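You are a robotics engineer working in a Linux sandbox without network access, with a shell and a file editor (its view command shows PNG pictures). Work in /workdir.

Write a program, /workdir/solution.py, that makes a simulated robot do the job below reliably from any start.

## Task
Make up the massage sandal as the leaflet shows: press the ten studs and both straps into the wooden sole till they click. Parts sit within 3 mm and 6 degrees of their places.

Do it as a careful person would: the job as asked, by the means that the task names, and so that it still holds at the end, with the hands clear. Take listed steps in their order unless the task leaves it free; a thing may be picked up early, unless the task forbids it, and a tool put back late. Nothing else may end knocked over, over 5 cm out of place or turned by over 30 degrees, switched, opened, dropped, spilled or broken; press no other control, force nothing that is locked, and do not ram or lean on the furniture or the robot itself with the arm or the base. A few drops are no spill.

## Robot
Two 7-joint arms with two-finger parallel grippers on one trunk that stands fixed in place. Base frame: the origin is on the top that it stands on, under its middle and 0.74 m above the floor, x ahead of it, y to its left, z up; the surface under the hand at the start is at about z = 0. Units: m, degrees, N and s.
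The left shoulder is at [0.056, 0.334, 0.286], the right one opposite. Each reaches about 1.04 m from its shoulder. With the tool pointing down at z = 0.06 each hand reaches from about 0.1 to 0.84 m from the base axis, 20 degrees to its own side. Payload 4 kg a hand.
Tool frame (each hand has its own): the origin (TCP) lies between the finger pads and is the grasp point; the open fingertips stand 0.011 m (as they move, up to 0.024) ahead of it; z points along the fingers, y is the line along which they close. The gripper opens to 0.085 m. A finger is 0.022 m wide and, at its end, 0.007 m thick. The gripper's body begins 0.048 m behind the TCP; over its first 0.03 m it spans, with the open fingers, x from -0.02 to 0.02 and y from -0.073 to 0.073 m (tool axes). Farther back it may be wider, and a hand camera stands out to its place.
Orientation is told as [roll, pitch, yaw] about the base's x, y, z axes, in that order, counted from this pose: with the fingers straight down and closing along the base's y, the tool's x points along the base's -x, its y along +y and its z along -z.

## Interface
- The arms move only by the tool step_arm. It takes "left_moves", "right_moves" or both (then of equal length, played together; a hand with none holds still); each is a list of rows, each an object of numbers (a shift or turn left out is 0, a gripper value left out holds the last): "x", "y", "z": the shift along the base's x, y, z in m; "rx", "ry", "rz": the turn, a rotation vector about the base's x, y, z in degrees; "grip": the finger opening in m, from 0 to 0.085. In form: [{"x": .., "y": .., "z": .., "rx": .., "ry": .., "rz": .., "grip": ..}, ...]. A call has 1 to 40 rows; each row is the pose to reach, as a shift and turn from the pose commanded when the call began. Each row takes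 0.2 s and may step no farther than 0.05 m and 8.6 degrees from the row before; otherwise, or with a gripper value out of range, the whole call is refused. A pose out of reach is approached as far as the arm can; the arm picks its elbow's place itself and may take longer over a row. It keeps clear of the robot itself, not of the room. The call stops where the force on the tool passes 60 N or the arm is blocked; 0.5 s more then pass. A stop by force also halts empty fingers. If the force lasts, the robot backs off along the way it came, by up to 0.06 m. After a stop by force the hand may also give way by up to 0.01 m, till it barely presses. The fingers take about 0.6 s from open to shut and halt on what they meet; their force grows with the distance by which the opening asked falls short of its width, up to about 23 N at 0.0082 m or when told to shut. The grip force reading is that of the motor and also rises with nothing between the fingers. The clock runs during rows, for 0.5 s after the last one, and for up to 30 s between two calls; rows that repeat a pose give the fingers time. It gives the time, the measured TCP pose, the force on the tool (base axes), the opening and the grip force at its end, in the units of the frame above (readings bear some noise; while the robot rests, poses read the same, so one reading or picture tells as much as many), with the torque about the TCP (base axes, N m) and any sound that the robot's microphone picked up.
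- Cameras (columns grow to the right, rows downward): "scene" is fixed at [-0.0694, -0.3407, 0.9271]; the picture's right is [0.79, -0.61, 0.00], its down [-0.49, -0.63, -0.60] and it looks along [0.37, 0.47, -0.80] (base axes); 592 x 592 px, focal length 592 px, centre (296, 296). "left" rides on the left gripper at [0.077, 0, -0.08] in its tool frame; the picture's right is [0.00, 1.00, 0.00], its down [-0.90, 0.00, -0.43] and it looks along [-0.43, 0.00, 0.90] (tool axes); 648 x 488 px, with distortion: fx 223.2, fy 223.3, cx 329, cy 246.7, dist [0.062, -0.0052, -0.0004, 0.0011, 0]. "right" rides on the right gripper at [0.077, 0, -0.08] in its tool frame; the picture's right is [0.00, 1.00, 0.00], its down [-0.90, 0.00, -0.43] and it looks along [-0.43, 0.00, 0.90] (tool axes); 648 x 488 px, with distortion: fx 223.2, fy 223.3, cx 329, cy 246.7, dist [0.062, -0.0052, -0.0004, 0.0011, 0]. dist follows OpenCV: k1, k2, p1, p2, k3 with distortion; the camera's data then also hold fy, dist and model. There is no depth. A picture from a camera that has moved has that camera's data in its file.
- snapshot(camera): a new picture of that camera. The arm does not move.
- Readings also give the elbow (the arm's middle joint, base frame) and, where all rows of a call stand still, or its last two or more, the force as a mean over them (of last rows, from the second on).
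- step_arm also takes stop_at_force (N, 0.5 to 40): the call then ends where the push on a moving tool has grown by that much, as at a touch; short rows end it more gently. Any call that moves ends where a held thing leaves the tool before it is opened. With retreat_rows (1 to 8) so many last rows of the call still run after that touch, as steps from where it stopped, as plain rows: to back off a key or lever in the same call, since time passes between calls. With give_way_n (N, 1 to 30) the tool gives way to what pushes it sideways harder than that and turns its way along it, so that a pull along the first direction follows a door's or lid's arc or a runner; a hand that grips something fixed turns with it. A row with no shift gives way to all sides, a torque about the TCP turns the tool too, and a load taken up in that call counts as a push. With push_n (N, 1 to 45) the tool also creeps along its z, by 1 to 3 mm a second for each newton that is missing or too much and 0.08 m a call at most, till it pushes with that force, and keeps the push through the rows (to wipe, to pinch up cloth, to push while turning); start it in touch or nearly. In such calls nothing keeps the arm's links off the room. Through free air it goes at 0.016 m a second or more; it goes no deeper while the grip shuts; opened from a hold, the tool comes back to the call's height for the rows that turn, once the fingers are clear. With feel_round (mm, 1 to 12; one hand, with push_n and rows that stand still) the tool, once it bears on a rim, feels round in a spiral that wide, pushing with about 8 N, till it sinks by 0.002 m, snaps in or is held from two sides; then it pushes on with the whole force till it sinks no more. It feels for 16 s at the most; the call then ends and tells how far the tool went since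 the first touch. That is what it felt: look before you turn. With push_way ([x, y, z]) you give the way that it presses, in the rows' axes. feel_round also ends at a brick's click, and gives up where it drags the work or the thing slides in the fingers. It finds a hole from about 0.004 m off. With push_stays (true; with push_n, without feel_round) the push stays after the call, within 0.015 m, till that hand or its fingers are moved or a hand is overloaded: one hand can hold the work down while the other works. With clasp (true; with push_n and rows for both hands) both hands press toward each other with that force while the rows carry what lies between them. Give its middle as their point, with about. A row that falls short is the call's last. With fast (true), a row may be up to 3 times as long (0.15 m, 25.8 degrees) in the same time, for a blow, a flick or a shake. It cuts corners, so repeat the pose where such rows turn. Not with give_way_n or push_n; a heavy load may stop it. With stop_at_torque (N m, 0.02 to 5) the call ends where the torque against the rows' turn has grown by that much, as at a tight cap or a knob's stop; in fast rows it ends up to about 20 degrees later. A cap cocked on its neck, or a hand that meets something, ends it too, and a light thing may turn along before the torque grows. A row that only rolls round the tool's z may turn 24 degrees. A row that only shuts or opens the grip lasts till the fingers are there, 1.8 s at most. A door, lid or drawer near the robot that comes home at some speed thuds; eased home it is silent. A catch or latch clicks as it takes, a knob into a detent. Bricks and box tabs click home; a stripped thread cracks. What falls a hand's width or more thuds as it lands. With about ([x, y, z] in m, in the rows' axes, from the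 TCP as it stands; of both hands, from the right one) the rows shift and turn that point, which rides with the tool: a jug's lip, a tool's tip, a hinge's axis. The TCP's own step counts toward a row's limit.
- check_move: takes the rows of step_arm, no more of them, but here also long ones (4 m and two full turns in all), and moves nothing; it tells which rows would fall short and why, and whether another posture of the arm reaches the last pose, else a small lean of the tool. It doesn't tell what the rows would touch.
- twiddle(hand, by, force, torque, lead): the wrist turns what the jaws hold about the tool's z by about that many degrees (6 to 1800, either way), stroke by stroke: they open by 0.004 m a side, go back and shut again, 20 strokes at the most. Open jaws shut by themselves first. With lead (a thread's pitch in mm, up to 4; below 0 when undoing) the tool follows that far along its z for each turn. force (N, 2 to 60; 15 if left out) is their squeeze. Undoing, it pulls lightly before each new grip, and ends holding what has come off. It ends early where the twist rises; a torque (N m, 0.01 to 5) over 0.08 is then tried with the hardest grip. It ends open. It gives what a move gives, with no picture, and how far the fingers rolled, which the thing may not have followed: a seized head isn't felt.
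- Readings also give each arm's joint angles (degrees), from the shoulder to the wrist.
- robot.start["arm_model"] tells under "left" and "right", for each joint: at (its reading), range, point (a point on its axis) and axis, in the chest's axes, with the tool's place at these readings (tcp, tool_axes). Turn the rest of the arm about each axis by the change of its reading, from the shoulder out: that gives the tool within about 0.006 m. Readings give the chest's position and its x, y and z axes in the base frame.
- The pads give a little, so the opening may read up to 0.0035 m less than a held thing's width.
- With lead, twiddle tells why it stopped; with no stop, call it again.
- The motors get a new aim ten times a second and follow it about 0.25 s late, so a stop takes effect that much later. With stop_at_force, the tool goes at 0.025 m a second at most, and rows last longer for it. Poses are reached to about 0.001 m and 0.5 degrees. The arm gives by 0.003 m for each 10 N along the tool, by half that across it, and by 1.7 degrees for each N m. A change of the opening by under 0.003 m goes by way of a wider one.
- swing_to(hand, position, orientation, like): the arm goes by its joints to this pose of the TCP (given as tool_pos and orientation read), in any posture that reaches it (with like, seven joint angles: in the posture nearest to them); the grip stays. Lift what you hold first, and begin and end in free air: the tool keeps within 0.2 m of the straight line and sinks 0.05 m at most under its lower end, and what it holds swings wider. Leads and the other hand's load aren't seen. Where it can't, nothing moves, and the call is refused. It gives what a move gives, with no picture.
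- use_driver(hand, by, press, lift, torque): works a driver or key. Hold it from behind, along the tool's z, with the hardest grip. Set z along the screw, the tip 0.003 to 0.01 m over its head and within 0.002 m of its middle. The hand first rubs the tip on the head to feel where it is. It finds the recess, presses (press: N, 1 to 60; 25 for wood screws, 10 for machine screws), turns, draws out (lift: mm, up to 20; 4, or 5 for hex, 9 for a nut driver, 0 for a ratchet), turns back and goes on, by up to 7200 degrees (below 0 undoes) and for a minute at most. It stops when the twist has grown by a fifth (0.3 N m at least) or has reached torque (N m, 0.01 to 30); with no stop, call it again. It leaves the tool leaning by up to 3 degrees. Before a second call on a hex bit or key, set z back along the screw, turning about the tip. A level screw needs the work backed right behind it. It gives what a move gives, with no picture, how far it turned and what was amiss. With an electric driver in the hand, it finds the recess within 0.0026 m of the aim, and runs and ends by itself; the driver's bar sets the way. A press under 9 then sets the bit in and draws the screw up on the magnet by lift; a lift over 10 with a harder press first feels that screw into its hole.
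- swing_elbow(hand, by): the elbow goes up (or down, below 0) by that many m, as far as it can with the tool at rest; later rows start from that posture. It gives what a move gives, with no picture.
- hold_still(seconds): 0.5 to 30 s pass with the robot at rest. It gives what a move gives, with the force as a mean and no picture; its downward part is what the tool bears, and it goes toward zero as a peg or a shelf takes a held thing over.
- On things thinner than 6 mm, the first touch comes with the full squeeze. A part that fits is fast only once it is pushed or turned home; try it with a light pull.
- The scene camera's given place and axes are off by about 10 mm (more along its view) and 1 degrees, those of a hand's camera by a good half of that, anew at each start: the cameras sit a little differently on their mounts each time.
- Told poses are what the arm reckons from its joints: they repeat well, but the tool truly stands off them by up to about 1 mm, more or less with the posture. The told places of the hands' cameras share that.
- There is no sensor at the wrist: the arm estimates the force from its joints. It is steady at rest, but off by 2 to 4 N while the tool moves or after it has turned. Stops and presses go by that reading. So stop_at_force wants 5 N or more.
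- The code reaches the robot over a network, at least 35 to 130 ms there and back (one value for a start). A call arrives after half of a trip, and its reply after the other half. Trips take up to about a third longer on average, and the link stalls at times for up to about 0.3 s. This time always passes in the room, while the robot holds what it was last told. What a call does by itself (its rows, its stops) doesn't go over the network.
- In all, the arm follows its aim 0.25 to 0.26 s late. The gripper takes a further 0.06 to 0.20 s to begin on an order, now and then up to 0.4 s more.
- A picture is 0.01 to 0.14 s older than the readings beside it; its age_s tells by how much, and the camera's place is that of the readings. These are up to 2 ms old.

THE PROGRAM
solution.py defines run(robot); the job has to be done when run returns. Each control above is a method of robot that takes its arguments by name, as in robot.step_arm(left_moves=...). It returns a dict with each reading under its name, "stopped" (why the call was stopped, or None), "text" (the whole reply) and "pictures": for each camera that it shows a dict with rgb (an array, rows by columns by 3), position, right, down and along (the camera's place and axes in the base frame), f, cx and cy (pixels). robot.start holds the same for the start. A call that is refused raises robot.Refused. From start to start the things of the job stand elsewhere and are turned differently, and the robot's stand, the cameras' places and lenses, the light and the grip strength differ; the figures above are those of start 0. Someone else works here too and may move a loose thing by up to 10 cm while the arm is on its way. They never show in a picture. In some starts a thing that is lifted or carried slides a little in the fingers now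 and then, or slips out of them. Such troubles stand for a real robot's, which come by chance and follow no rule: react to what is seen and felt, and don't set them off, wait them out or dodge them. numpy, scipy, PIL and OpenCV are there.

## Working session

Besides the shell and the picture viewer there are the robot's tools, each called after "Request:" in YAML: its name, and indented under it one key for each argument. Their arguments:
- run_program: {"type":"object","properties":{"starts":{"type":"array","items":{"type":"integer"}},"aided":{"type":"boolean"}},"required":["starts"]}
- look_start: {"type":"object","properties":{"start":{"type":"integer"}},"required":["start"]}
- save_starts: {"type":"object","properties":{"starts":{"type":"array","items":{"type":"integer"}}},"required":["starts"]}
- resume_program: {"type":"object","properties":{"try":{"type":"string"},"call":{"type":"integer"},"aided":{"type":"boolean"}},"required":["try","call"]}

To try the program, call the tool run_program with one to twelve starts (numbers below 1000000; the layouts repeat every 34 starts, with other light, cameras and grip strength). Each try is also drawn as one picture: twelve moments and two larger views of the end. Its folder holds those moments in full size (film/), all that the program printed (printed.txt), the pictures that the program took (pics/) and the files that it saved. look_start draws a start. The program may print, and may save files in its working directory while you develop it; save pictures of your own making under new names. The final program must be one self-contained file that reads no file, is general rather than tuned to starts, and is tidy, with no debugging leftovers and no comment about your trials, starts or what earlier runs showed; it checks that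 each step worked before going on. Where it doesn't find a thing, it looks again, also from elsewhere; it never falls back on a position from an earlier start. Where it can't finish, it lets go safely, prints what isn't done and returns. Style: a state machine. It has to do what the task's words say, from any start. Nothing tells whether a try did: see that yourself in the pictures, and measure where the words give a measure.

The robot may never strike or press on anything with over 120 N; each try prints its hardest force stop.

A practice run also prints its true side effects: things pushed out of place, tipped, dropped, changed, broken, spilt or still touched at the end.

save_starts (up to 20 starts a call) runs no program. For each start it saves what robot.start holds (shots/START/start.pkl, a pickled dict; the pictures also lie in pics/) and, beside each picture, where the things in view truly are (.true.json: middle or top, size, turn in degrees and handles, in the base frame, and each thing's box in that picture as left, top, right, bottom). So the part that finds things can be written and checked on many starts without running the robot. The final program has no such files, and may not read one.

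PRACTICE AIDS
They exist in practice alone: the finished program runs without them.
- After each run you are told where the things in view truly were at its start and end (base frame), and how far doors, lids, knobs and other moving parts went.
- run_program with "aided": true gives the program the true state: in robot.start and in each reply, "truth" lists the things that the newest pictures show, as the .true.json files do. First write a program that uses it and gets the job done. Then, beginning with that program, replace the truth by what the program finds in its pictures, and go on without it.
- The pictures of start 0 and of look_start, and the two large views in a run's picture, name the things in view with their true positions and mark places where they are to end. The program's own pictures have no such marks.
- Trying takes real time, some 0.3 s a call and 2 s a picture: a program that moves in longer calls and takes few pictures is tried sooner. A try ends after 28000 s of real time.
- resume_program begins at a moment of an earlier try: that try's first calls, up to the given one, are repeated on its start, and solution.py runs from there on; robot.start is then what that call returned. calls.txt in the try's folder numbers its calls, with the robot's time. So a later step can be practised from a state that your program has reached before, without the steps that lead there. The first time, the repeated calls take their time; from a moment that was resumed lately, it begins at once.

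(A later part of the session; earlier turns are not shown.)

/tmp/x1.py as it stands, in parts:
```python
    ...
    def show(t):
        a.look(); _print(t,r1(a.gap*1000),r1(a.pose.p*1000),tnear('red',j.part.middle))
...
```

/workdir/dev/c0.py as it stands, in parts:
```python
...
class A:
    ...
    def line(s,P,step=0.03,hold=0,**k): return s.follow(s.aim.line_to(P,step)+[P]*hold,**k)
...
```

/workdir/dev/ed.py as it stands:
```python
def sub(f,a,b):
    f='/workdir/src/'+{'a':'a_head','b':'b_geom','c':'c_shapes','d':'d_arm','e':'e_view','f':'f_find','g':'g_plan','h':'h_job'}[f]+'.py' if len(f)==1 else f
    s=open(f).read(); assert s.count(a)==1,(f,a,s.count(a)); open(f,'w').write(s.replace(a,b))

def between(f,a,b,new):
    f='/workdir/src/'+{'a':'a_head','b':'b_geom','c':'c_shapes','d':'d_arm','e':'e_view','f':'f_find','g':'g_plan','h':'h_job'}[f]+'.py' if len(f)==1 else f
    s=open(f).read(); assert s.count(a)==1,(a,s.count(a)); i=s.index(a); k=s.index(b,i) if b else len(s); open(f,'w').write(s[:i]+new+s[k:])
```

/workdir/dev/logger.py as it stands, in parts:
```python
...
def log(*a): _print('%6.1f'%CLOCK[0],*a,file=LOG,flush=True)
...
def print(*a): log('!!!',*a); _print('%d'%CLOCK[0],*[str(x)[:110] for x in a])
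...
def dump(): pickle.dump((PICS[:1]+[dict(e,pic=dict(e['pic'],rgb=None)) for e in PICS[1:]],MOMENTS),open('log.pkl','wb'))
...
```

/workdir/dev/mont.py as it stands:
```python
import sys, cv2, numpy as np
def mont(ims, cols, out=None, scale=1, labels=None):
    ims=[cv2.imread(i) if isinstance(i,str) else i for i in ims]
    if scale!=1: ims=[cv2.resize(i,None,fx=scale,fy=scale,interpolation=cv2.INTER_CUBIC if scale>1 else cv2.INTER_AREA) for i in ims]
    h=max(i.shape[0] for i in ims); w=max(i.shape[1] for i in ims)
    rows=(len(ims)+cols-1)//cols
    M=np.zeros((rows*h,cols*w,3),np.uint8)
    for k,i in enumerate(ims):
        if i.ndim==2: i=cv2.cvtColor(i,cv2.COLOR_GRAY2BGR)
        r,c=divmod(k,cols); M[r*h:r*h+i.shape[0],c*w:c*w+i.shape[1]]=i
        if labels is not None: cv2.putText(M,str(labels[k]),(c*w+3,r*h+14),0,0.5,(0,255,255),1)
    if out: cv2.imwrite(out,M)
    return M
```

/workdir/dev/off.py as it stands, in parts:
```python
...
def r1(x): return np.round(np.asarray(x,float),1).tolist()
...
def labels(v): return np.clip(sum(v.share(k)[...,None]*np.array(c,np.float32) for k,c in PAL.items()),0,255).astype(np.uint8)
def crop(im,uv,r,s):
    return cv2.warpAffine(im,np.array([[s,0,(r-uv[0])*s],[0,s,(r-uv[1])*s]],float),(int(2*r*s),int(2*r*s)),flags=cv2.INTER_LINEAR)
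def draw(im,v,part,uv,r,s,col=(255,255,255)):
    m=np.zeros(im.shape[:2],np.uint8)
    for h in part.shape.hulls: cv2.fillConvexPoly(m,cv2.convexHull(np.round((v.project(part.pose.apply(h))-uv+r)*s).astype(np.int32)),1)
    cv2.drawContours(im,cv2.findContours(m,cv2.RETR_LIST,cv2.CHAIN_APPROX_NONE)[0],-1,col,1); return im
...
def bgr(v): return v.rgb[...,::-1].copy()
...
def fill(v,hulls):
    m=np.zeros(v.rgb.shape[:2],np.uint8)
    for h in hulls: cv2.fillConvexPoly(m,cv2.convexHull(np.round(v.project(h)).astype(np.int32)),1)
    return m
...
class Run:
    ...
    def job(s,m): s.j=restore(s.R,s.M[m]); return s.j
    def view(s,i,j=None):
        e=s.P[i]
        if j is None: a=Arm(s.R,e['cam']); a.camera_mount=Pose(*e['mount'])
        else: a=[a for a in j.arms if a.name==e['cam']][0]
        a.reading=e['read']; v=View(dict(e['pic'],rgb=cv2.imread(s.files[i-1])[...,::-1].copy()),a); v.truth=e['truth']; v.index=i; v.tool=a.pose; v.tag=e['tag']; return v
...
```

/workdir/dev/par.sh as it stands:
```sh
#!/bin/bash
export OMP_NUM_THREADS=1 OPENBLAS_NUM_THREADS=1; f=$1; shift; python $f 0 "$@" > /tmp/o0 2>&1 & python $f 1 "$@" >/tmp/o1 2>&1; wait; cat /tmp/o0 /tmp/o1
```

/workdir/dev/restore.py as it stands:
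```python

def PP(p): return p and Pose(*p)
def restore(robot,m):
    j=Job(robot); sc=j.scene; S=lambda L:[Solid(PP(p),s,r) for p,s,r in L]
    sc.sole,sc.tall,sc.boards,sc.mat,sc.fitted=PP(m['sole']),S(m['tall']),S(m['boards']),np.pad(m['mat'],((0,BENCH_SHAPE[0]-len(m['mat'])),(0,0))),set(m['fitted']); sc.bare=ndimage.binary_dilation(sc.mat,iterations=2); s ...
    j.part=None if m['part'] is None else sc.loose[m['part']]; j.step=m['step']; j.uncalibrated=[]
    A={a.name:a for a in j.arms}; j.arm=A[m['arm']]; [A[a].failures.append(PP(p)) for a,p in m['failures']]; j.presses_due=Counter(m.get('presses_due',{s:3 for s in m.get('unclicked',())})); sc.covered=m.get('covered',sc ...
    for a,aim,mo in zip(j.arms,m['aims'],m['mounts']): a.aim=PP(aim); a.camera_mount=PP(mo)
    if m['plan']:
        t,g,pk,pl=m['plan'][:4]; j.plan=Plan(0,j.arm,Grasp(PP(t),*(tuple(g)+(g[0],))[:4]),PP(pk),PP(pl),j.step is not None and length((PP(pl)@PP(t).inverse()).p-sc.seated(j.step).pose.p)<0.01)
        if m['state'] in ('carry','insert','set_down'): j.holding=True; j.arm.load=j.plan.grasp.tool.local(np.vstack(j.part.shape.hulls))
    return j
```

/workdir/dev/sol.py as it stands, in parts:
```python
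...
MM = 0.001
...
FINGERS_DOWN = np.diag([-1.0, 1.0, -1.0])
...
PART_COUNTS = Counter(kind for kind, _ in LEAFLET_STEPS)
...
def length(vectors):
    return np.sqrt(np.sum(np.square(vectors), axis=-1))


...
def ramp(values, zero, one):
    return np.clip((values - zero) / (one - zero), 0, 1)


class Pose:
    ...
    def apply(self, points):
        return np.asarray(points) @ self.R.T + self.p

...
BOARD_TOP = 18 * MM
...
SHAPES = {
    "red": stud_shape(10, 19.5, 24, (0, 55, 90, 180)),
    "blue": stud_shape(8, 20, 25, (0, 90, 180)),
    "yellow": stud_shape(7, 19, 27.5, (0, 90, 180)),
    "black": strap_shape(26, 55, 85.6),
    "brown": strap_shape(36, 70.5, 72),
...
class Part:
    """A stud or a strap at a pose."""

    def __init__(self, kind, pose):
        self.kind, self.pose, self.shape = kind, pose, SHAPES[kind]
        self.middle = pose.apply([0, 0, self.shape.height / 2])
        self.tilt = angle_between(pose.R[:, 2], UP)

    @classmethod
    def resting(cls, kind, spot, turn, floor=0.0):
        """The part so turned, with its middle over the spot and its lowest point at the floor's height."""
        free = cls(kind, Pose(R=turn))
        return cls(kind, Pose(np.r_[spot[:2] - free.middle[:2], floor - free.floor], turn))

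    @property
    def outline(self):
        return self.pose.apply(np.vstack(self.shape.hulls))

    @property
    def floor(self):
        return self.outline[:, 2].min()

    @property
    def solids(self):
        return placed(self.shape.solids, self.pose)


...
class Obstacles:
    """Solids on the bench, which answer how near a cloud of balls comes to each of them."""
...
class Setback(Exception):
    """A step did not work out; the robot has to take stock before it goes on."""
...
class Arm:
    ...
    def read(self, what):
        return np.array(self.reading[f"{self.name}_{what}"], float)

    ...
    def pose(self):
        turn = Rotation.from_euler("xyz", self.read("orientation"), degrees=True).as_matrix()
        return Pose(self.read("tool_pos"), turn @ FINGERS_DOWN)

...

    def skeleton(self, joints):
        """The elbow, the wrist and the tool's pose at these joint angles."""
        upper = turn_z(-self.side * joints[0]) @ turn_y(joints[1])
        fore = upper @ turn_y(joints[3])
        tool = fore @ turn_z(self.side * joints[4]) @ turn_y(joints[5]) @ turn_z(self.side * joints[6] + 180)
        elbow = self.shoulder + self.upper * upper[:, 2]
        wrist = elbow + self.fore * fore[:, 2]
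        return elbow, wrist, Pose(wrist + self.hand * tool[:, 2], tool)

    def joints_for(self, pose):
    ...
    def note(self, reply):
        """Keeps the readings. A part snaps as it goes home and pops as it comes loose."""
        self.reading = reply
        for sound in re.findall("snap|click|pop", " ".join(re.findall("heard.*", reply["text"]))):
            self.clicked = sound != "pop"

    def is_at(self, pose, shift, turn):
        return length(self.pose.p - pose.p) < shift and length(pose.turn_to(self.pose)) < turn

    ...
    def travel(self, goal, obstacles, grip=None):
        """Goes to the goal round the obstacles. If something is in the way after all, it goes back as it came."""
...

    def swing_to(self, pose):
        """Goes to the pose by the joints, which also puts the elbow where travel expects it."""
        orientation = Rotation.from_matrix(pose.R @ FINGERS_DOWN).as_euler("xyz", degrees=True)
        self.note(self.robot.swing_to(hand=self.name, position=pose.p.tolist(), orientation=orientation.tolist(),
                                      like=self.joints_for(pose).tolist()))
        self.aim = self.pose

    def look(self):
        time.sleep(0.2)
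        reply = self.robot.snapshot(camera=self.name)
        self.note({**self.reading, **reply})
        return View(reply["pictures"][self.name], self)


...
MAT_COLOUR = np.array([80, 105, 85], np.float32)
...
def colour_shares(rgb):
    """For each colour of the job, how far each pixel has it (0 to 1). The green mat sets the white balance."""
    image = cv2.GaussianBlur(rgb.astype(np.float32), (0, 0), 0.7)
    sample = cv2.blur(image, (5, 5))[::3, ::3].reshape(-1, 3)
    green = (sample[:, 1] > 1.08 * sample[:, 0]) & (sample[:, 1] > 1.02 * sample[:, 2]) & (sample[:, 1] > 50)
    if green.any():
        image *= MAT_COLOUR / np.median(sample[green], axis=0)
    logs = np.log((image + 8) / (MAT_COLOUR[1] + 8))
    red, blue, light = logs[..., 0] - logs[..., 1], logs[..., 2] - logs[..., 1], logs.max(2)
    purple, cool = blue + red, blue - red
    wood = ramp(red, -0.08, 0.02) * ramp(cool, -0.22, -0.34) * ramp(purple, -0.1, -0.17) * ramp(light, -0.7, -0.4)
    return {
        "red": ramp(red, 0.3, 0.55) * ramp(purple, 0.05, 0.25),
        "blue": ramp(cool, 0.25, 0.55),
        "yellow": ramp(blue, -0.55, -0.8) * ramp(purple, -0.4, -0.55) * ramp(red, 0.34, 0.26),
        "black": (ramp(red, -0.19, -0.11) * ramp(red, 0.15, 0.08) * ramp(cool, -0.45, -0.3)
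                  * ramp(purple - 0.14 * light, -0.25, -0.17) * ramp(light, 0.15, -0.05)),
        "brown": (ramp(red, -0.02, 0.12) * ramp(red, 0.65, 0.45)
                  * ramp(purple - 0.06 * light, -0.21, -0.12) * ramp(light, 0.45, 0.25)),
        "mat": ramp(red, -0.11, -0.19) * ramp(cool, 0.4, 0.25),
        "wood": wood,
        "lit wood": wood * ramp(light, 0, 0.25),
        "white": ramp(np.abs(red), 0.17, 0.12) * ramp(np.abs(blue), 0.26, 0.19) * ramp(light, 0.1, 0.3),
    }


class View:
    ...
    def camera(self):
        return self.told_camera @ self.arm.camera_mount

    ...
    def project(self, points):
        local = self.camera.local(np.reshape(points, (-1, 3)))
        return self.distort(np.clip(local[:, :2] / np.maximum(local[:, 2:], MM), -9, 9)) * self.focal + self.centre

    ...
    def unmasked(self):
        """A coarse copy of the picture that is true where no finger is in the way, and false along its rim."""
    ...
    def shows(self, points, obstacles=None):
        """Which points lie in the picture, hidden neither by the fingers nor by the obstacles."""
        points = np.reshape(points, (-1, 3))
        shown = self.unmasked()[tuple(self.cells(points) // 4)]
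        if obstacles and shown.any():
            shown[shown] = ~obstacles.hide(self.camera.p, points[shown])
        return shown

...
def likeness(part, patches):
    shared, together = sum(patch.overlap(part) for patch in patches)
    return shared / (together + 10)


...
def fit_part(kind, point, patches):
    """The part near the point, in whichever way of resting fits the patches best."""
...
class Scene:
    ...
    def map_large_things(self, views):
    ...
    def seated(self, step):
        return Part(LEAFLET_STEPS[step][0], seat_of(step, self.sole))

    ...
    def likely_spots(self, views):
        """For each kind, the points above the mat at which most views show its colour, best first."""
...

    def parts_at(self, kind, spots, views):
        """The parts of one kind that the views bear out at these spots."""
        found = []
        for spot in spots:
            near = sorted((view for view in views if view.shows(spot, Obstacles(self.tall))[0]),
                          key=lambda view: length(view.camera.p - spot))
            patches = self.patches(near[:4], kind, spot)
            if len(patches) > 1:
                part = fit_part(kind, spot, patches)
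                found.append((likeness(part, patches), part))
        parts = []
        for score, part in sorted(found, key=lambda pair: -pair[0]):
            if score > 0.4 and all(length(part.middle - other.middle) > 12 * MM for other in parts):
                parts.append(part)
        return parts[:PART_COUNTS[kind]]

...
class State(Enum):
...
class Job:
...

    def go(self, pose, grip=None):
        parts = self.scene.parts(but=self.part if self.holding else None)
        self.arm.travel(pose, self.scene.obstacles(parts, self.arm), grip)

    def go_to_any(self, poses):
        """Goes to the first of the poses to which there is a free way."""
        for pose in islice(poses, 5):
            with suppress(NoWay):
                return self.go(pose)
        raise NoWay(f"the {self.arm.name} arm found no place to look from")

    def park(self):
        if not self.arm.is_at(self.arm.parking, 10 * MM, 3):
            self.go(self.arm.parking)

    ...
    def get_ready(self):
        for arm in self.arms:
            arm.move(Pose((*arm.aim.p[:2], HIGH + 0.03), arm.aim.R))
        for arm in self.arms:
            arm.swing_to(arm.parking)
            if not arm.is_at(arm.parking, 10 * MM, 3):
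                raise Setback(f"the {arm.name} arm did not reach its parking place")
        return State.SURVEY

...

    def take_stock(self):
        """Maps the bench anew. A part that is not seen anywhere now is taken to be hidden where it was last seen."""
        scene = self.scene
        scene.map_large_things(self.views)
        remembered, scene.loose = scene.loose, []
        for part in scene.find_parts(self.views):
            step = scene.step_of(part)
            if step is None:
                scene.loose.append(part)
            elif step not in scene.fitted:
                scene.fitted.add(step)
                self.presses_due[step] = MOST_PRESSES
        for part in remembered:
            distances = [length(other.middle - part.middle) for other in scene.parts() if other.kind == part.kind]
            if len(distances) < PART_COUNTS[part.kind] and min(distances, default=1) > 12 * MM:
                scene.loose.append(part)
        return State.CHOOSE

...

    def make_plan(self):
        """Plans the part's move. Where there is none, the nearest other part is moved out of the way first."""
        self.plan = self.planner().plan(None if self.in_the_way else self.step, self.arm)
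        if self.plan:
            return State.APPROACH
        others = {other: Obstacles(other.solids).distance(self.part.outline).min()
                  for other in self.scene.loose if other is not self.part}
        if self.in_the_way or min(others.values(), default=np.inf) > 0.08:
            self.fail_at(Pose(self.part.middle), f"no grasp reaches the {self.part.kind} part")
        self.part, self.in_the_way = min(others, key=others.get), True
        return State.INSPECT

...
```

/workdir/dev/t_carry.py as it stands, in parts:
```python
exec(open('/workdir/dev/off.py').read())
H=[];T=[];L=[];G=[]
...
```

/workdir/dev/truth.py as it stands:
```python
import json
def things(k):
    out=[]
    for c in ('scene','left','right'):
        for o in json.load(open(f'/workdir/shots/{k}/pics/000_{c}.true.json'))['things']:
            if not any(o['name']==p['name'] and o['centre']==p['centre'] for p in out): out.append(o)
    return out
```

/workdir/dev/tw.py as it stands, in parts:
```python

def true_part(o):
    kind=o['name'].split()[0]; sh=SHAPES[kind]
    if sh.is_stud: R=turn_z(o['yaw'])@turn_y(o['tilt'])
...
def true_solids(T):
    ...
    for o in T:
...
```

View /workdir/v/a.png

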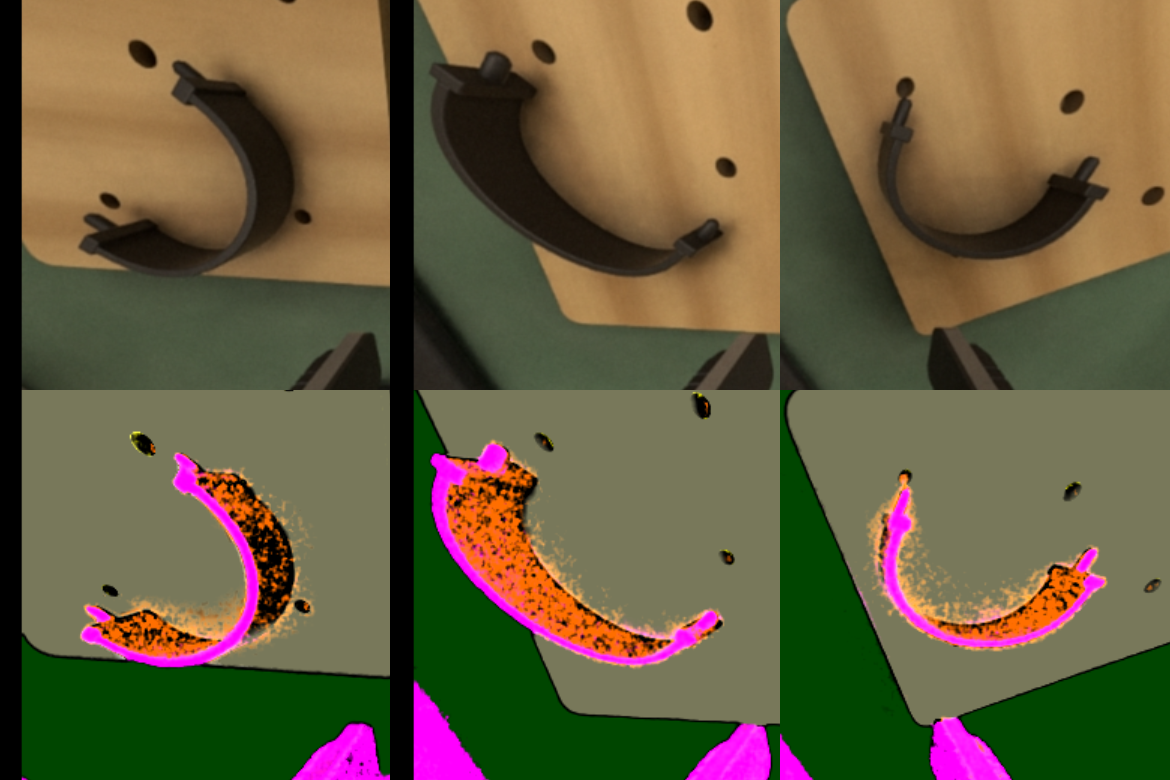

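```bash
cd /workdir; cat > dev/t_col.py <<'EOF'
exec(open('/workdir/dev/off.py').read())
def feats(rgb):
    image = cv2.GaussianBlur(rgb.astype(np.float32), (0, 0), 0.7)
    sample = cv2.blur(image, (5, 5))[::3, ::3].reshape(-1, 3)
    green = (sample[:, 1] > 1.08 * sample[:, 0]) & (sample[:, 1] > 1.02 * sample[:, 2]) & (sample[:, 1] > 50)
    image *= MAT_COLOUR / np.median(sample[green], axis=0)
    logs = np.log((image + 8) / (MAT_COLOUR[1] + 8))
    return np.stack([logs[..., 0] - logs[..., 1], logs[..., 2] - logs[..., 1], logs.max(2)],-1)
D={}
def add(k,f,m):
    x=f[m>0]; D.setdefault(k,[]).append(x[np.random.permutation(len(x))[:1500]])
def take(v,p,tag):
    f=feats(v.rgb); m=fill(v,[p.pose.apply(h) for h in p.shape.hulls]); ok=cv2.erode(cv2.resize(v.unmasked().astype(np.uint8),m.shape[::-1],interpolation=cv2.INTER_NEAREST),np.ones((9,9)))
    add(p.kind+tag,f,cv2.erode(m,np.ones((7,7)))*ok); add('ring'+tag,f,(cv2.dilate(m,np.ones((31,31)))-cv2.dilate(m,np.ones((9,9))))*ok)
for d in sorted(glob.glob('runs/02[246]_*')):
    R=Run(d[5:])
    for i,m in enumerate(R.M):
        if m['state']=='make_plan' and m['step']>=10:
            j=R.job(i)
            if j.part.shape.is_stud: continue
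            for k in range(R.M[i-1]['pic'],m['pic']): take(R.view(k,j),j.part,' wood' if j.part.floor>0.004 else ' mat')
        if m['state']=='finish' and len(m['fitted'])==12:
            j=R.job(i)
            for k in range(R.M[i-1]['pic'],m['pic']): take(R.view(k,j),j.scene.seated(11),' sole')
R=Run('026_start105'); j=R.job(122); p=Part.resting('black',np.array([0.285,-0.177]),j.part.pose.R,BOARD_TOP)
for k in (143,144,145,158,159,160): take(R.view(k,j),p,' 105')
ims=[]
for k in sorted(D):
    x=np.vstack(D[k]); row=[]
    for a,rg in ((x[:,0],(-0.5,1.0)),(x[:,0]+x[:,1],(-0.75,0.75))):
        h=np.histogram2d(-x[:,2],a,bins=(80,60),range=((-0.8,2.4),rg))[0]; im=cv2.applyColorMap((255*np.log1p(h)/np.log1p(h.max())).astype(np.uint8),cv2.COLORMAP_INFERNO); im=cv2.resize(im,None,fx=3,fy=3,interpolation=0)
        for t in np.arange(-0.5,1,0.25): c=int((t-rg[0])/1.5*180); cv2.line(im,(c,0),(c,240),(0,255,0) if t==0 else (70,70,70))
        for t in np.arange(-0.5,2.4,0.5): c=int((t+0.8)/3.2*240); cv2.line(im,(0,c),(180,c),(0,255,0) if t==0 else (70,70,70))
        im[:,:2]=255; cv2.putText(im,k,(4,234),0,0.45,(255,255,255)); row.append(im)
    ims.append(np.hstack(row))
while len(ims)%3: ims.append(ims[0]*0)
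cv2.imwrite('v/a.png',np.vstack([np.hstack(ims[i:i+3]) for i in range(0,len(ims),3)]))
pickle.dump({k:np.vstack(v) for k,v in D.items()},open('/tmp/col.pkl','wb'))
EOF
python dev/t_col.py
```

```text
(no output)
```

View /workdir/v/a.png

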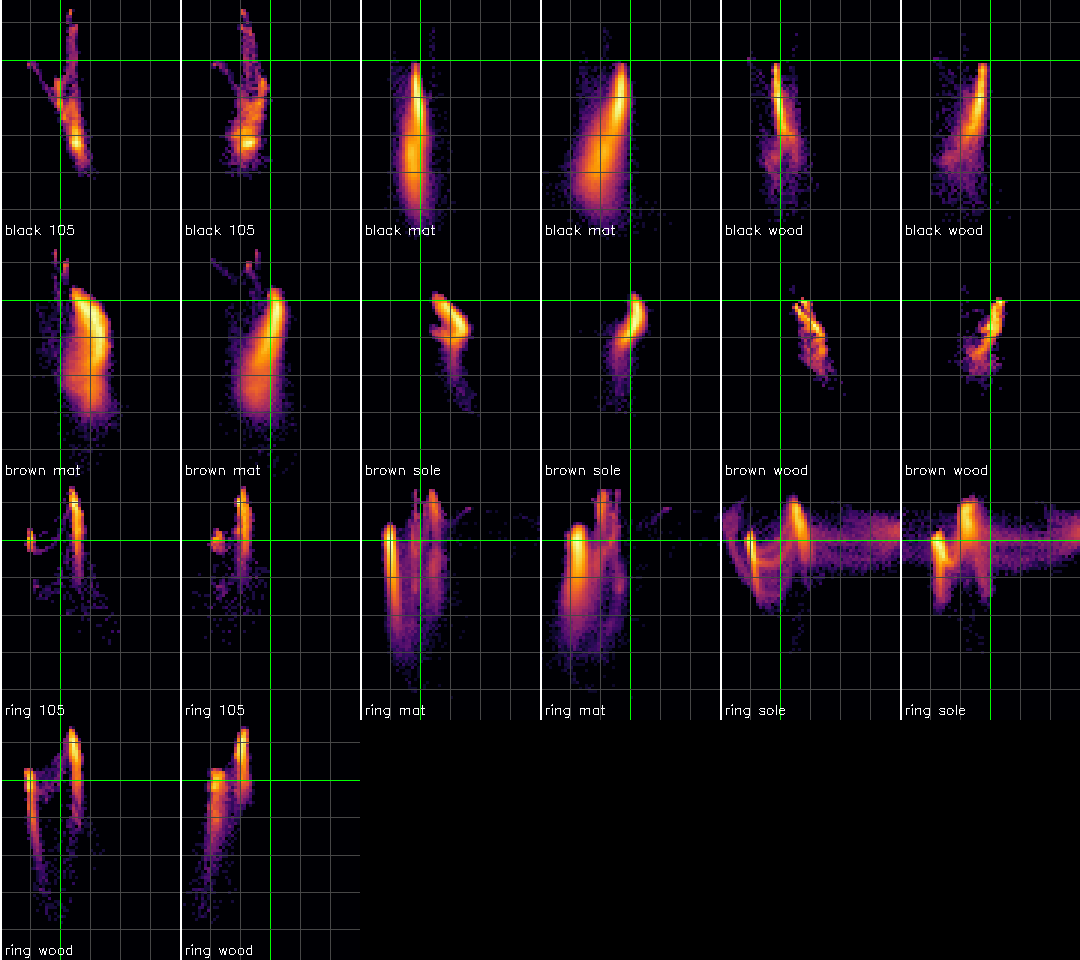

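```bash
cd /workdir; cat runs/02[0-6]*/log.txt | grep -o "j3 [-0-9]*" | awk '{a=$2<0?-$2:$2; h[int(a/10)]++} END{for(k=0;k<18;k++) printf "%d:%d ",k*10,h[k]; print ""}'; for f in runs/02[0-6]*/log.txt; do awk -v f=$f '{for(i=1;i<NF;i++) if($i=="j3"){a=$(i+1); if(a<0)a=-a; if(a>78 && $1>20) n++}} END{if(n) print f,n}' $f; done
cat > dev/t_stock.py <<'EOF'
exec(open('/workdir/dev/off.py').read())
out={}
for d in sorted(glob.glob('runs/02[246]_*'))[int(sys.argv[1])::2]:
    R=Run(d[5:]); n=0
    for i,m in enumerate(R.M):
        if m['state']=='take_stock' and (m['step'] is None or m['step']>=10) and n<4:
            n+=1; j=R.job(i); V=[R.view(k,j) for k in m['views']]; sc=j.scene; sc.map_large_things(V); sc.loose=[]
            S=sc.likely_spots(V); s=''
            for kind in ('black','brown'):
                s+=' '+kind
                for spot in S[kind]:
                    near = sorted((view for view in V if view.shows(spot, Obstacles(sc.tall))[0]),key=lambda view: length(view.camera.p - spot))
                    P=sc.patches(near[:4],kind,spot)
                    if len(P)>1: p=fit_part(kind,spot,P); s+=' %.2f(%d,%d)'%(likeness(p,P),*p.middle[:2]*100)
            print(d[5:],i,s,flush=True)
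        if m['state']=='inspect' and m['step']>=10 and n<4:
            j=R.job(i)
            if j.part.shape.is_stud: continue
            P=j.patches([R.view(k,j) for k in range(m['pic'],R.M[i+1]['pic'])]); p=fit_part(j.part.kind,j.part.middle,P); q=R.job(i+1).part
            if q is None or length(p.middle-q.middle)>0.0012 or likeness(p,P)<0.75: print('   insp',d[5:],i,p.kind,'%.2f'%likeness(p,P),q and r1((p.middle-q.middle)*1000))
EOF
cat > /tmp/e.py <<'EOF'
exec(open('dev/ed.py').read())
sub('e','''        "black": (ramp(red, -0.19, -0.11) * ramp(red, 0.15, 0.08) * ramp(cool, -0.45, -0.3)
''','''        "black": (ramp(red, -0.19, -0.11) * ramp(red - cast, 0.15, 0.08) * ramp(cool + 2 * cast, -0.45, -0.3)
''')
sub('e','''    wood = ramp(red, -0.08''','''    cast = 0.18 * ramp(light, -0.5, -0.9)  # the warm tint that dark faces may take on from wood near them
    wood = ramp(red, -0.08''')
between('f',"    def parts_at(self",None,'''    def candidates(self, views):
        """The part that fits best at each likely spot, with its likeness to what the nearest views show."""
        for kind, spots in self.likely_spots(views).items():
            for spot in spots:
                near = sorted((view for view in views if view.shows(spot, Obstacles(self.tall))[0]),
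                              key=lambda view: length(view.camera.p - spot))
                patches = self.patches(near[:4], kind, spot)
                if len(patches) > 1:
                    part = fit_part(kind, spot, patches)
                    yield likeness(part, patches), part

    def find_parts(self, views):
        """The best candidates of each kind; of two studs or two straps in one place, only the better one."""
        parts = []
        for score, part in sorted(self.candidates(views), key=lambda pair: -pair[0]):
            taken = any(length(part.middle - other.middle) < 0.45 * part.shape.height
                        for other in parts if other.shape.is_stud == part.shape.is_stud)
            if score > 0.4 and not taken and sum(other.kind == part.kind for other in parts) < PART_COUNTS[part.kind]:
                parts.append(part)
        return parts
''')
between('h',"    def go(self, pose","    def go_to_any",'''    def go(self, pose, grip=None):
        arm = self.arm
        obstacles = self.scene.obstacles(self.scene.parts(but=self.part if self.holding else None), arm)
        if arm.is_twisted and not self.holding:
            arm.travel(arm.parking, obstacles)
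            arm.swing_to_parking()
        arm.travel(pose, obstacles, grip)

''')
between('h','''            arm.swing_to(arm.parking)''',"        return State.SURVEY",'''            arm.swing_to_parking()
''')
between('d',"    def swing_to(self","    def look(self",'''    def swing_to_parking(self):
        """Goes to the parking place by the joints, which also brings the arm into the posture that travel expects."""
        orientation = Rotation.from_matrix(self.parking.R @ FINGERS_DOWN).as_euler("xyz", degrees=True)
        self.note(self.robot.swing_to(hand=self.name, position=self.parking.p.tolist(), orientation=orientation.tolist(),
                                      like=self.joints_for(self.parking).tolist()))
        self.aim = self.pose
        if not self.is_parked:
            raise Setback(f"the {self.name} arm did not reach its parking place")

''')
sub('d','''    def skeleton(self''','''    @property
    def is_parked(self):
        return self.is_at(self.parking, 10 * MM, 3)

    @property
    def is_twisted(self):
        """Whether the upper arm has rolled so far that the first joint is apt to run into its end."""
        return abs(self.read("joint angles")[2]) > 85

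    def skeleton(self''')
sub('h',"if not self.arm.is_at(self.arm.parking, 10 * MM, 3):","if not self.arm.is_parked:")
EOF
python /tmp/e.py; time dev/par.sh dev/t_stock.py
```

```text
0:3255 10:2978 20:2449 30:1539 40:819 50:386 60:232 70:54 80:23 90:10 100:5 110:0 120:3 130:2 140:0 150:2 160:0 170:0 
runs/020_start10/log.txt 2
runs/020_start15/log.txt 1
runs/020_start31/log.txt 1
runs/021_start46/log.txt 1
runs/021_start51/log.txt 1
runs/022_start35/log.txt 2
runs/022_start39/log.txt 1
runs/022_start42/log.txt 2
runs/024_start36/log.txt 1
runs/024_start56/log.txt 1
runs/024_start57/log.txt 1
runs/024_start61/log.txt 2
runs/024_start66/log.txt 1
runs/026_start102/log.txt 1
runs/026_start105/log.txt 5
runs/026_start107/log.txt 1
runs/026_start109/log.txt 1
runs/026_start110/log.txt 3
runs/026_start111/log.txt 1
runs/026_start113/log.txt 15
022_start35 3  black 0.89(32,-15) 0.11(28,63) brown 0.91(29,62)
022_start41 3  black 0.92(46,-16) 0.29(10,35) brown 0.89(16,38)
022_start43 3  black 0.90(16,-10) 0.37(21,-43) 0.05(11,38) brown 0.93(14,38)
022_start43 100  black 0.88(31,11) 0.45(34,-43) 0.51(77,-16) brown 0.92(26,33) 0.18(31,11)
022_start43 115  black 0.87(31,11) 0.61(28,-43) 0.35(54,41) brown 0.84(54,43) 0.20(31,10)
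022_start53 3  black 0.90(37,-21) brown 0.91(49,42)
022_start53 125  black 0.80(59,43) brown 0.93(49,42)
022_start53 133  black 0.79(59,42) brown 0.92(49,42)
022_start85 3  black 0.70(33,-22) 0.13(49,29) brown 0.93(43,29)
022_start85 91  black 0.71(33,-22) 0.13(49,29) brown 0.93(43,28)
024_start40 3  black 0.90(39,-19) 0.20(39,54) 0.62(23,-44) brown 0.93(38,62)
024_start56 3  black 0.91(41,-19) 0.12(11,44) brown 0.87(16,45) 0.04(21,-14)
024_start58 3  black 0.76(23,-17) 0.27(21,64) brown 0.89(21,62)
024_start60 3  black 0.91(19,-4) 0.05(8,36) brown 0.88(12,41)
024_start66 3  black 0.87(13,-11) 0.19(35,56) brown 0.93(35,55)
026_start103 3  black 0.89(32,-15) 0.15(30,63) brown 0.85(29,62)
026_start105 3  black 0.86(27,-18) 0.13(12,20) brown 0.94(12,19)
026_start105 104  black 0.77(28,-17) 0.10(20,19) 0.66(68,35) brown 0.89(12,19) 0.34(28,-17)
026_start105 108  black 0.73(28,-17) 0.20(13,18) brown 0.91(12,19) 0.35(28,-16)
026_start105 112  black 0.72(28,-17) 0.22(20,19) brown 0.89(12,19) 0.35(28,-16)
026_start107 3  black 0.90(45,-12) 0.18(20,41) brown 0.90(17,39)
026_start109 3  black 0.89(46,-16) 0.42(9,37) brown 0.88(16,38)
026_start111 3  black 0.89(16,-10) 0.06(10,38) brown 0.93(14,38)
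026_start113 3  black 0.92(17,-4) 0.20(38,40) 0.52(25,-48) brown 0.91(40,40) 0.52(24,76) 0.55(11,74)
022_start39 3  black 0.90(45,-12) 0.16(20,42) brown 0.91(17,39)
022_start42 3  black 0.85(16,-11) 0.12(17,36) brown 0.90(17,33)
022_start48 3  black 0.83(16,-18) brown 0.90(32,46)
022_start54 3  black 0.91(32,-15) 0.10(23,40) brown 0.94(20,31)
024_start36 3  black 0.84(19,-17) 0.18(13,45) brown 0.91(14,45)
024_start55 3  black 0.83(17,-26) 0.25(40,53) 0.25(40,53) brown 0.92(41,53)
024_start57 3  black 0.91(42,-25) 0.24(14,49) brown 0.93(14,49)
024_start59 3  black 0.86(19,-14) 0.13(13,47) brown 0.87(15,47)
024_start61 3  black 0.90(14,3) 0.39(44,56) brown 0.84(44,57)
026_start102 3  black 0.78(44,-20) 0.19(21,41) brown 0.93(19,40)
026_start104 3  black 0.89(19,-17) 0.14(12,42) brown 0.88(13,45)
026_start104 100  black 0.87(31,12) 0.10(29,28) brown 0.89(23,30) 0.19(31,13)
026_start106 3  black 0.87(13,-23) 0.45(65,-14) 0.07(19,-51) brown 0.93(13,36) 0.38(21,-50)
026_start108 3  black 0.90(39,-19) 0.08(39,57) brown 0.95(38,62)
026_start110 3  black 0.87(15,-11) 0.75(73,-2) 0.15(12,33) brown 0.90(17,33)
026_start112 3  black 0.88(17,-24) 0.10(20,35) brown 0.93(21,25)
real	6m18.355s
user	10m28.312s
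sys	0m0.781s
```

```bash
cd /workdir; cat > /tmp/a.py <<'EOF'
exec(open('/workdir/dev/off.py').read())
rows=[]
for name,i in (('026_start110',3),('026_start105',104),('024_start40',3),('022_start43',115),('026_start113',3),('022_start85',3)):
    R=Run(name); m=R.M[i]; j=R.job(i); V=[R.view(k,j) for k in m['views']]; sc=j.scene; sc.map_large_things(V); sc.loose=[]
    S=sc.likely_spots(V); s=''
    for kind in SHAPES:
        s+='\n   '+kind
        for n,spot in enumerate(S[kind]):
            near = sorted((view for view in V if view.shows(spot, Obstacles(sc.tall))[0]),key=lambda view: length(view.camera.p - spot))
            P=sc.patches(near[:4],kind,spot)
            if len(P)>1:
                p=fit_part(kind,spot,P); L=likeness(p,P); f=0
                for q in P: a=q.draw(p).sum(); u=q.usable; q.usable=u*0+1; f+=a/q.draw(p).sum(); q.usable=u
                s+=' %.2f/%.1f(%d,%d,f%d)'%(L,f,*p.middle[:2]*100,p.floor*1000)
                if L>0.5 and n>=PART_COUNTS[kind]:
                    rows.append(np.hstack([draw(crop(bgr(v),v.project(p.middle)[0],50,2),v,p,v.project(p.middle)[0],50,2) for v in (near*2)[:4]]))
    print(name,i,s)
cv2.imwrite('v/a.png',np.vstack(rows[:5]))
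EOF
python /tmp/a.py
```

```text
026_start110 3 
   red 0.91/4.0(19,22,f0) 0.90/4.0(42,20,f0) 0.84/4.0(17,43,f0)
   blue 0.81/4.0(46,52,f0) 0.86/4.0(23,17,f0) 0.86/4.0(39,29,f0) 0.81/4.0(12,-4,f0)
   yellow 0.82/4.0(43,39,f0) 0.75/4.0(17,-22,f0) 0.81/4.0(19,1,f0)
   black 0.87/4.0(15,-11,f0) 0.75/0.6(73,-2,f-1) 0.15/1.1(12,33,f33)
   brown 0.90/3.8(17,33,f0)
026_start105 104 
   red 0.85/4.0(28,9,f18) 0.86/3.9(24,9,f18) 0.83/4.0(26,23,f18)
   blue 0.56/4.0(26,6,f18) 0.54/4.0(25,2,f18) 0.52/4.0(28,20,f18) 0.49/4.0(24,20,f18)
   yellow 0.74/4.0(26,17,f18) 0.79/4.0(28,2,f18) 0.73/4.0(26,13,f18)
   black 0.77/3.7(28,-17,f18) 0.10/2.1(20,19,f18) 0.66/0.1(68,35,f23)
   brown 0.89/3.5(12,19,f0) 0.34/3.3(28,-17,f0)
024_start40 3 
   red 0.91/4.0(20,23,f0) 0.86/4.0(21,61,f0) 0.90/3.6(18,-7,f0)
   blue 0.85/4.0(42,6,f0) 0.84/4.0(43,-2,f0) 0.83/4.0(42,35,f0) 0.83/3.6(43,31,f0) 0.20/3.5(38,28,f69) 0.00/0.0(9,-43,f0)
   yellow 0.87/4.0(24,23,f0) 0.87/4.0(18,16,f0) 0.86/4.0(25,19,f0)
   black 0.90/4.0(39,-19,f0) 0.20/2.8(39,54,f0) 0.62/0.2(23,-44,f0)
   brown 0.93/4.0(38,62,f0)
022_start43 115 
   red 0.88/4.0(33,14,f18) 0.84/4.0(31,28,f18) 0.84/4.0(29,14,f18)
   blue 0.58/4.0(33,25,f18) 0.56/4.0(29,25,f18) 0.59/4.0(30,7,f18)
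   yellow 0.77/4.0(33,7,f18) 0.79/4.0(31,21,f18) 0.81/4.0(31,17,f18)
   black 0.87/4.0(31,11,f18) 0.61/1.5(28,-43,f0) 0.35/0.4(54,41,f8)
   brown 0.84/1.4(54,43,f0) 0.20/3.6(31,10,f0)
026_start113 3 
   red 0.86/4.0(9,13,f0) 0.85/4.0(35,9,f0) 0.89/4.0(12,-11,f0)
   blue 0.83/4.0(13,8,f0) 0.84/4.0(12,3,f0) 0.83/4.0(25,-32,f0) 0.82/4.0(37,27,f0)
   yellow 0.81/4.0(34,5,f0) 0.81/4.0(16,24,f0) 0.79/3.2(39,20,f0)
   black 0.92/4.0(17,-4,f0) 0.20/3.6(38,40,f0) 0.52/0.7(25,-48,f0)
   brown 0.91/4.0(40,40,f0) 0.52/0.7(24,76,f0) 0.55/0.5(11,74,f0)
022_start85 3 
   red 0.88/4.0(33,60,f0) 0.84/3.8(12,12,f0) 0.86/4.0(22,49,f0)
   blue 0.79/3.9(42,-8,f8) 0.84/4.0(23,24,f0) 0.82/4.0(47,40,f0) 0.83/4.0(43,17,f0)
   yellow 0.83/4.0(39,15,f0) 0.85/4.0(39,21,f0) 0.81/4.0(22,37,f0)
   black 0.70/3.8(33,-22,f0) 0.13/1.7(49,29,f0)
   brown 0.93/3.9(43,29,f0)
```

View /workdir/v/a.png

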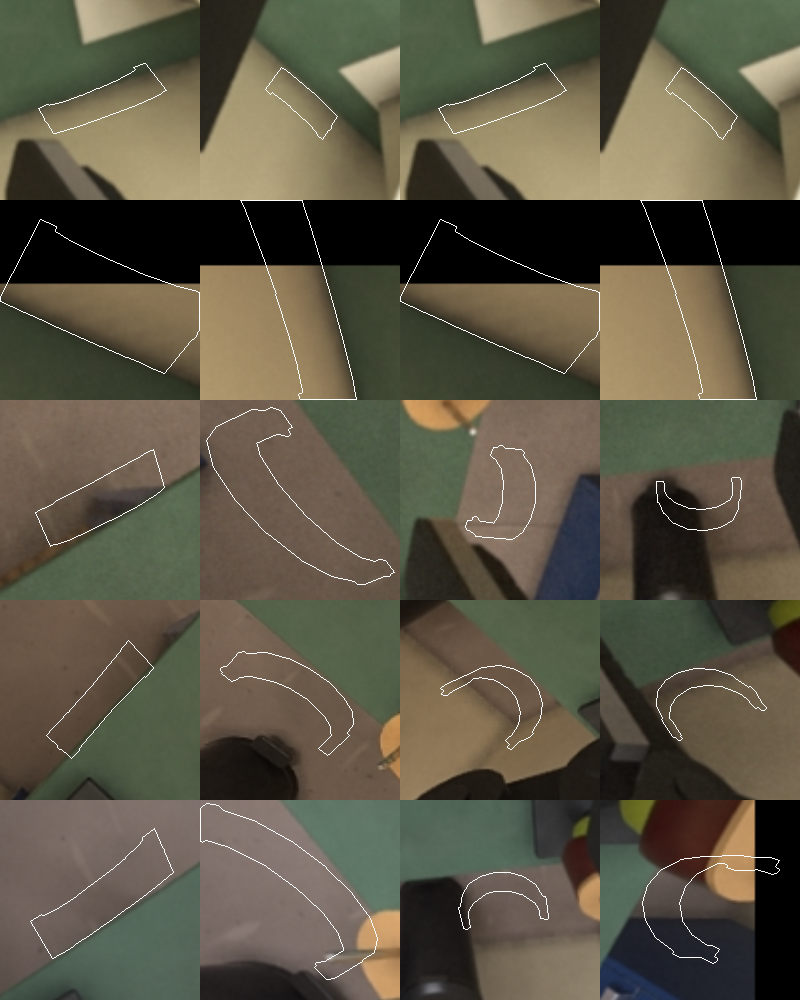

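```bash
cd /workdir; cat > /tmp/a.py <<'EOF'
exec(open('/workdir/dev/off.py').read())
rows=[]
for name,i in (('026_start105',104),('022_start43',115)):
    R=Run(name); m=R.M[i]; j=R.job(i); V=[R.view(k,j) for k in m['views']]; sc=j.scene; p=sc.seated(4)
    near=sorted((v for v in V if v.shows(p.middle)[0]),key=lambda v:length(v.camera.p-p.middle))[:3]
    C=[R.view(k,j) for k in range(1,m['pic']) if R.P[k]['tag']=='confirm'][-4:]
    near+=[v for v in C if v.shows(p.middle)[0]]*2; ims=[]
    for v in near[:5]:
        uv=v.project(p.middle)[0]; s=length(v.camera.p-p.middle)*20; a=cv2.resize(np.vstack([crop(bgr(v),uv,100/s,s),draw(crop(labels(v),uv,100/s,s),v,p,uv,100/s,s)]),(200,400)); ims.append(a)
        print('%.2f'%likeness(p,sc.patches([v],'blue',p.middle)),end=' ')
    rows.append(np.hstack(ims))
cv2.imwrite('v/a.png',np.vstack(rows))
EOF
python /tmp/a.py
```

```text
0.66 0.60 0.36 Traceback (most recent call last):
  File "/tmp/a.py", line 10, in <module>
    print('%.2f'%likeness(p,sc.patches([v],'blue',p.middle)),end=' ')
                 ~~~~~~~~^^^^^^^^^^^^^^^^^^^^^^^^^^^^^^^^^^^
  File "/workdir/dev/sol.py", line 927, in likeness
    shared, together = sum(patch.overlap(part) for patch in patches)
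    ^^^^^^^^^^^^^^^^
TypeError: cannot unpack non-iterable int object
```

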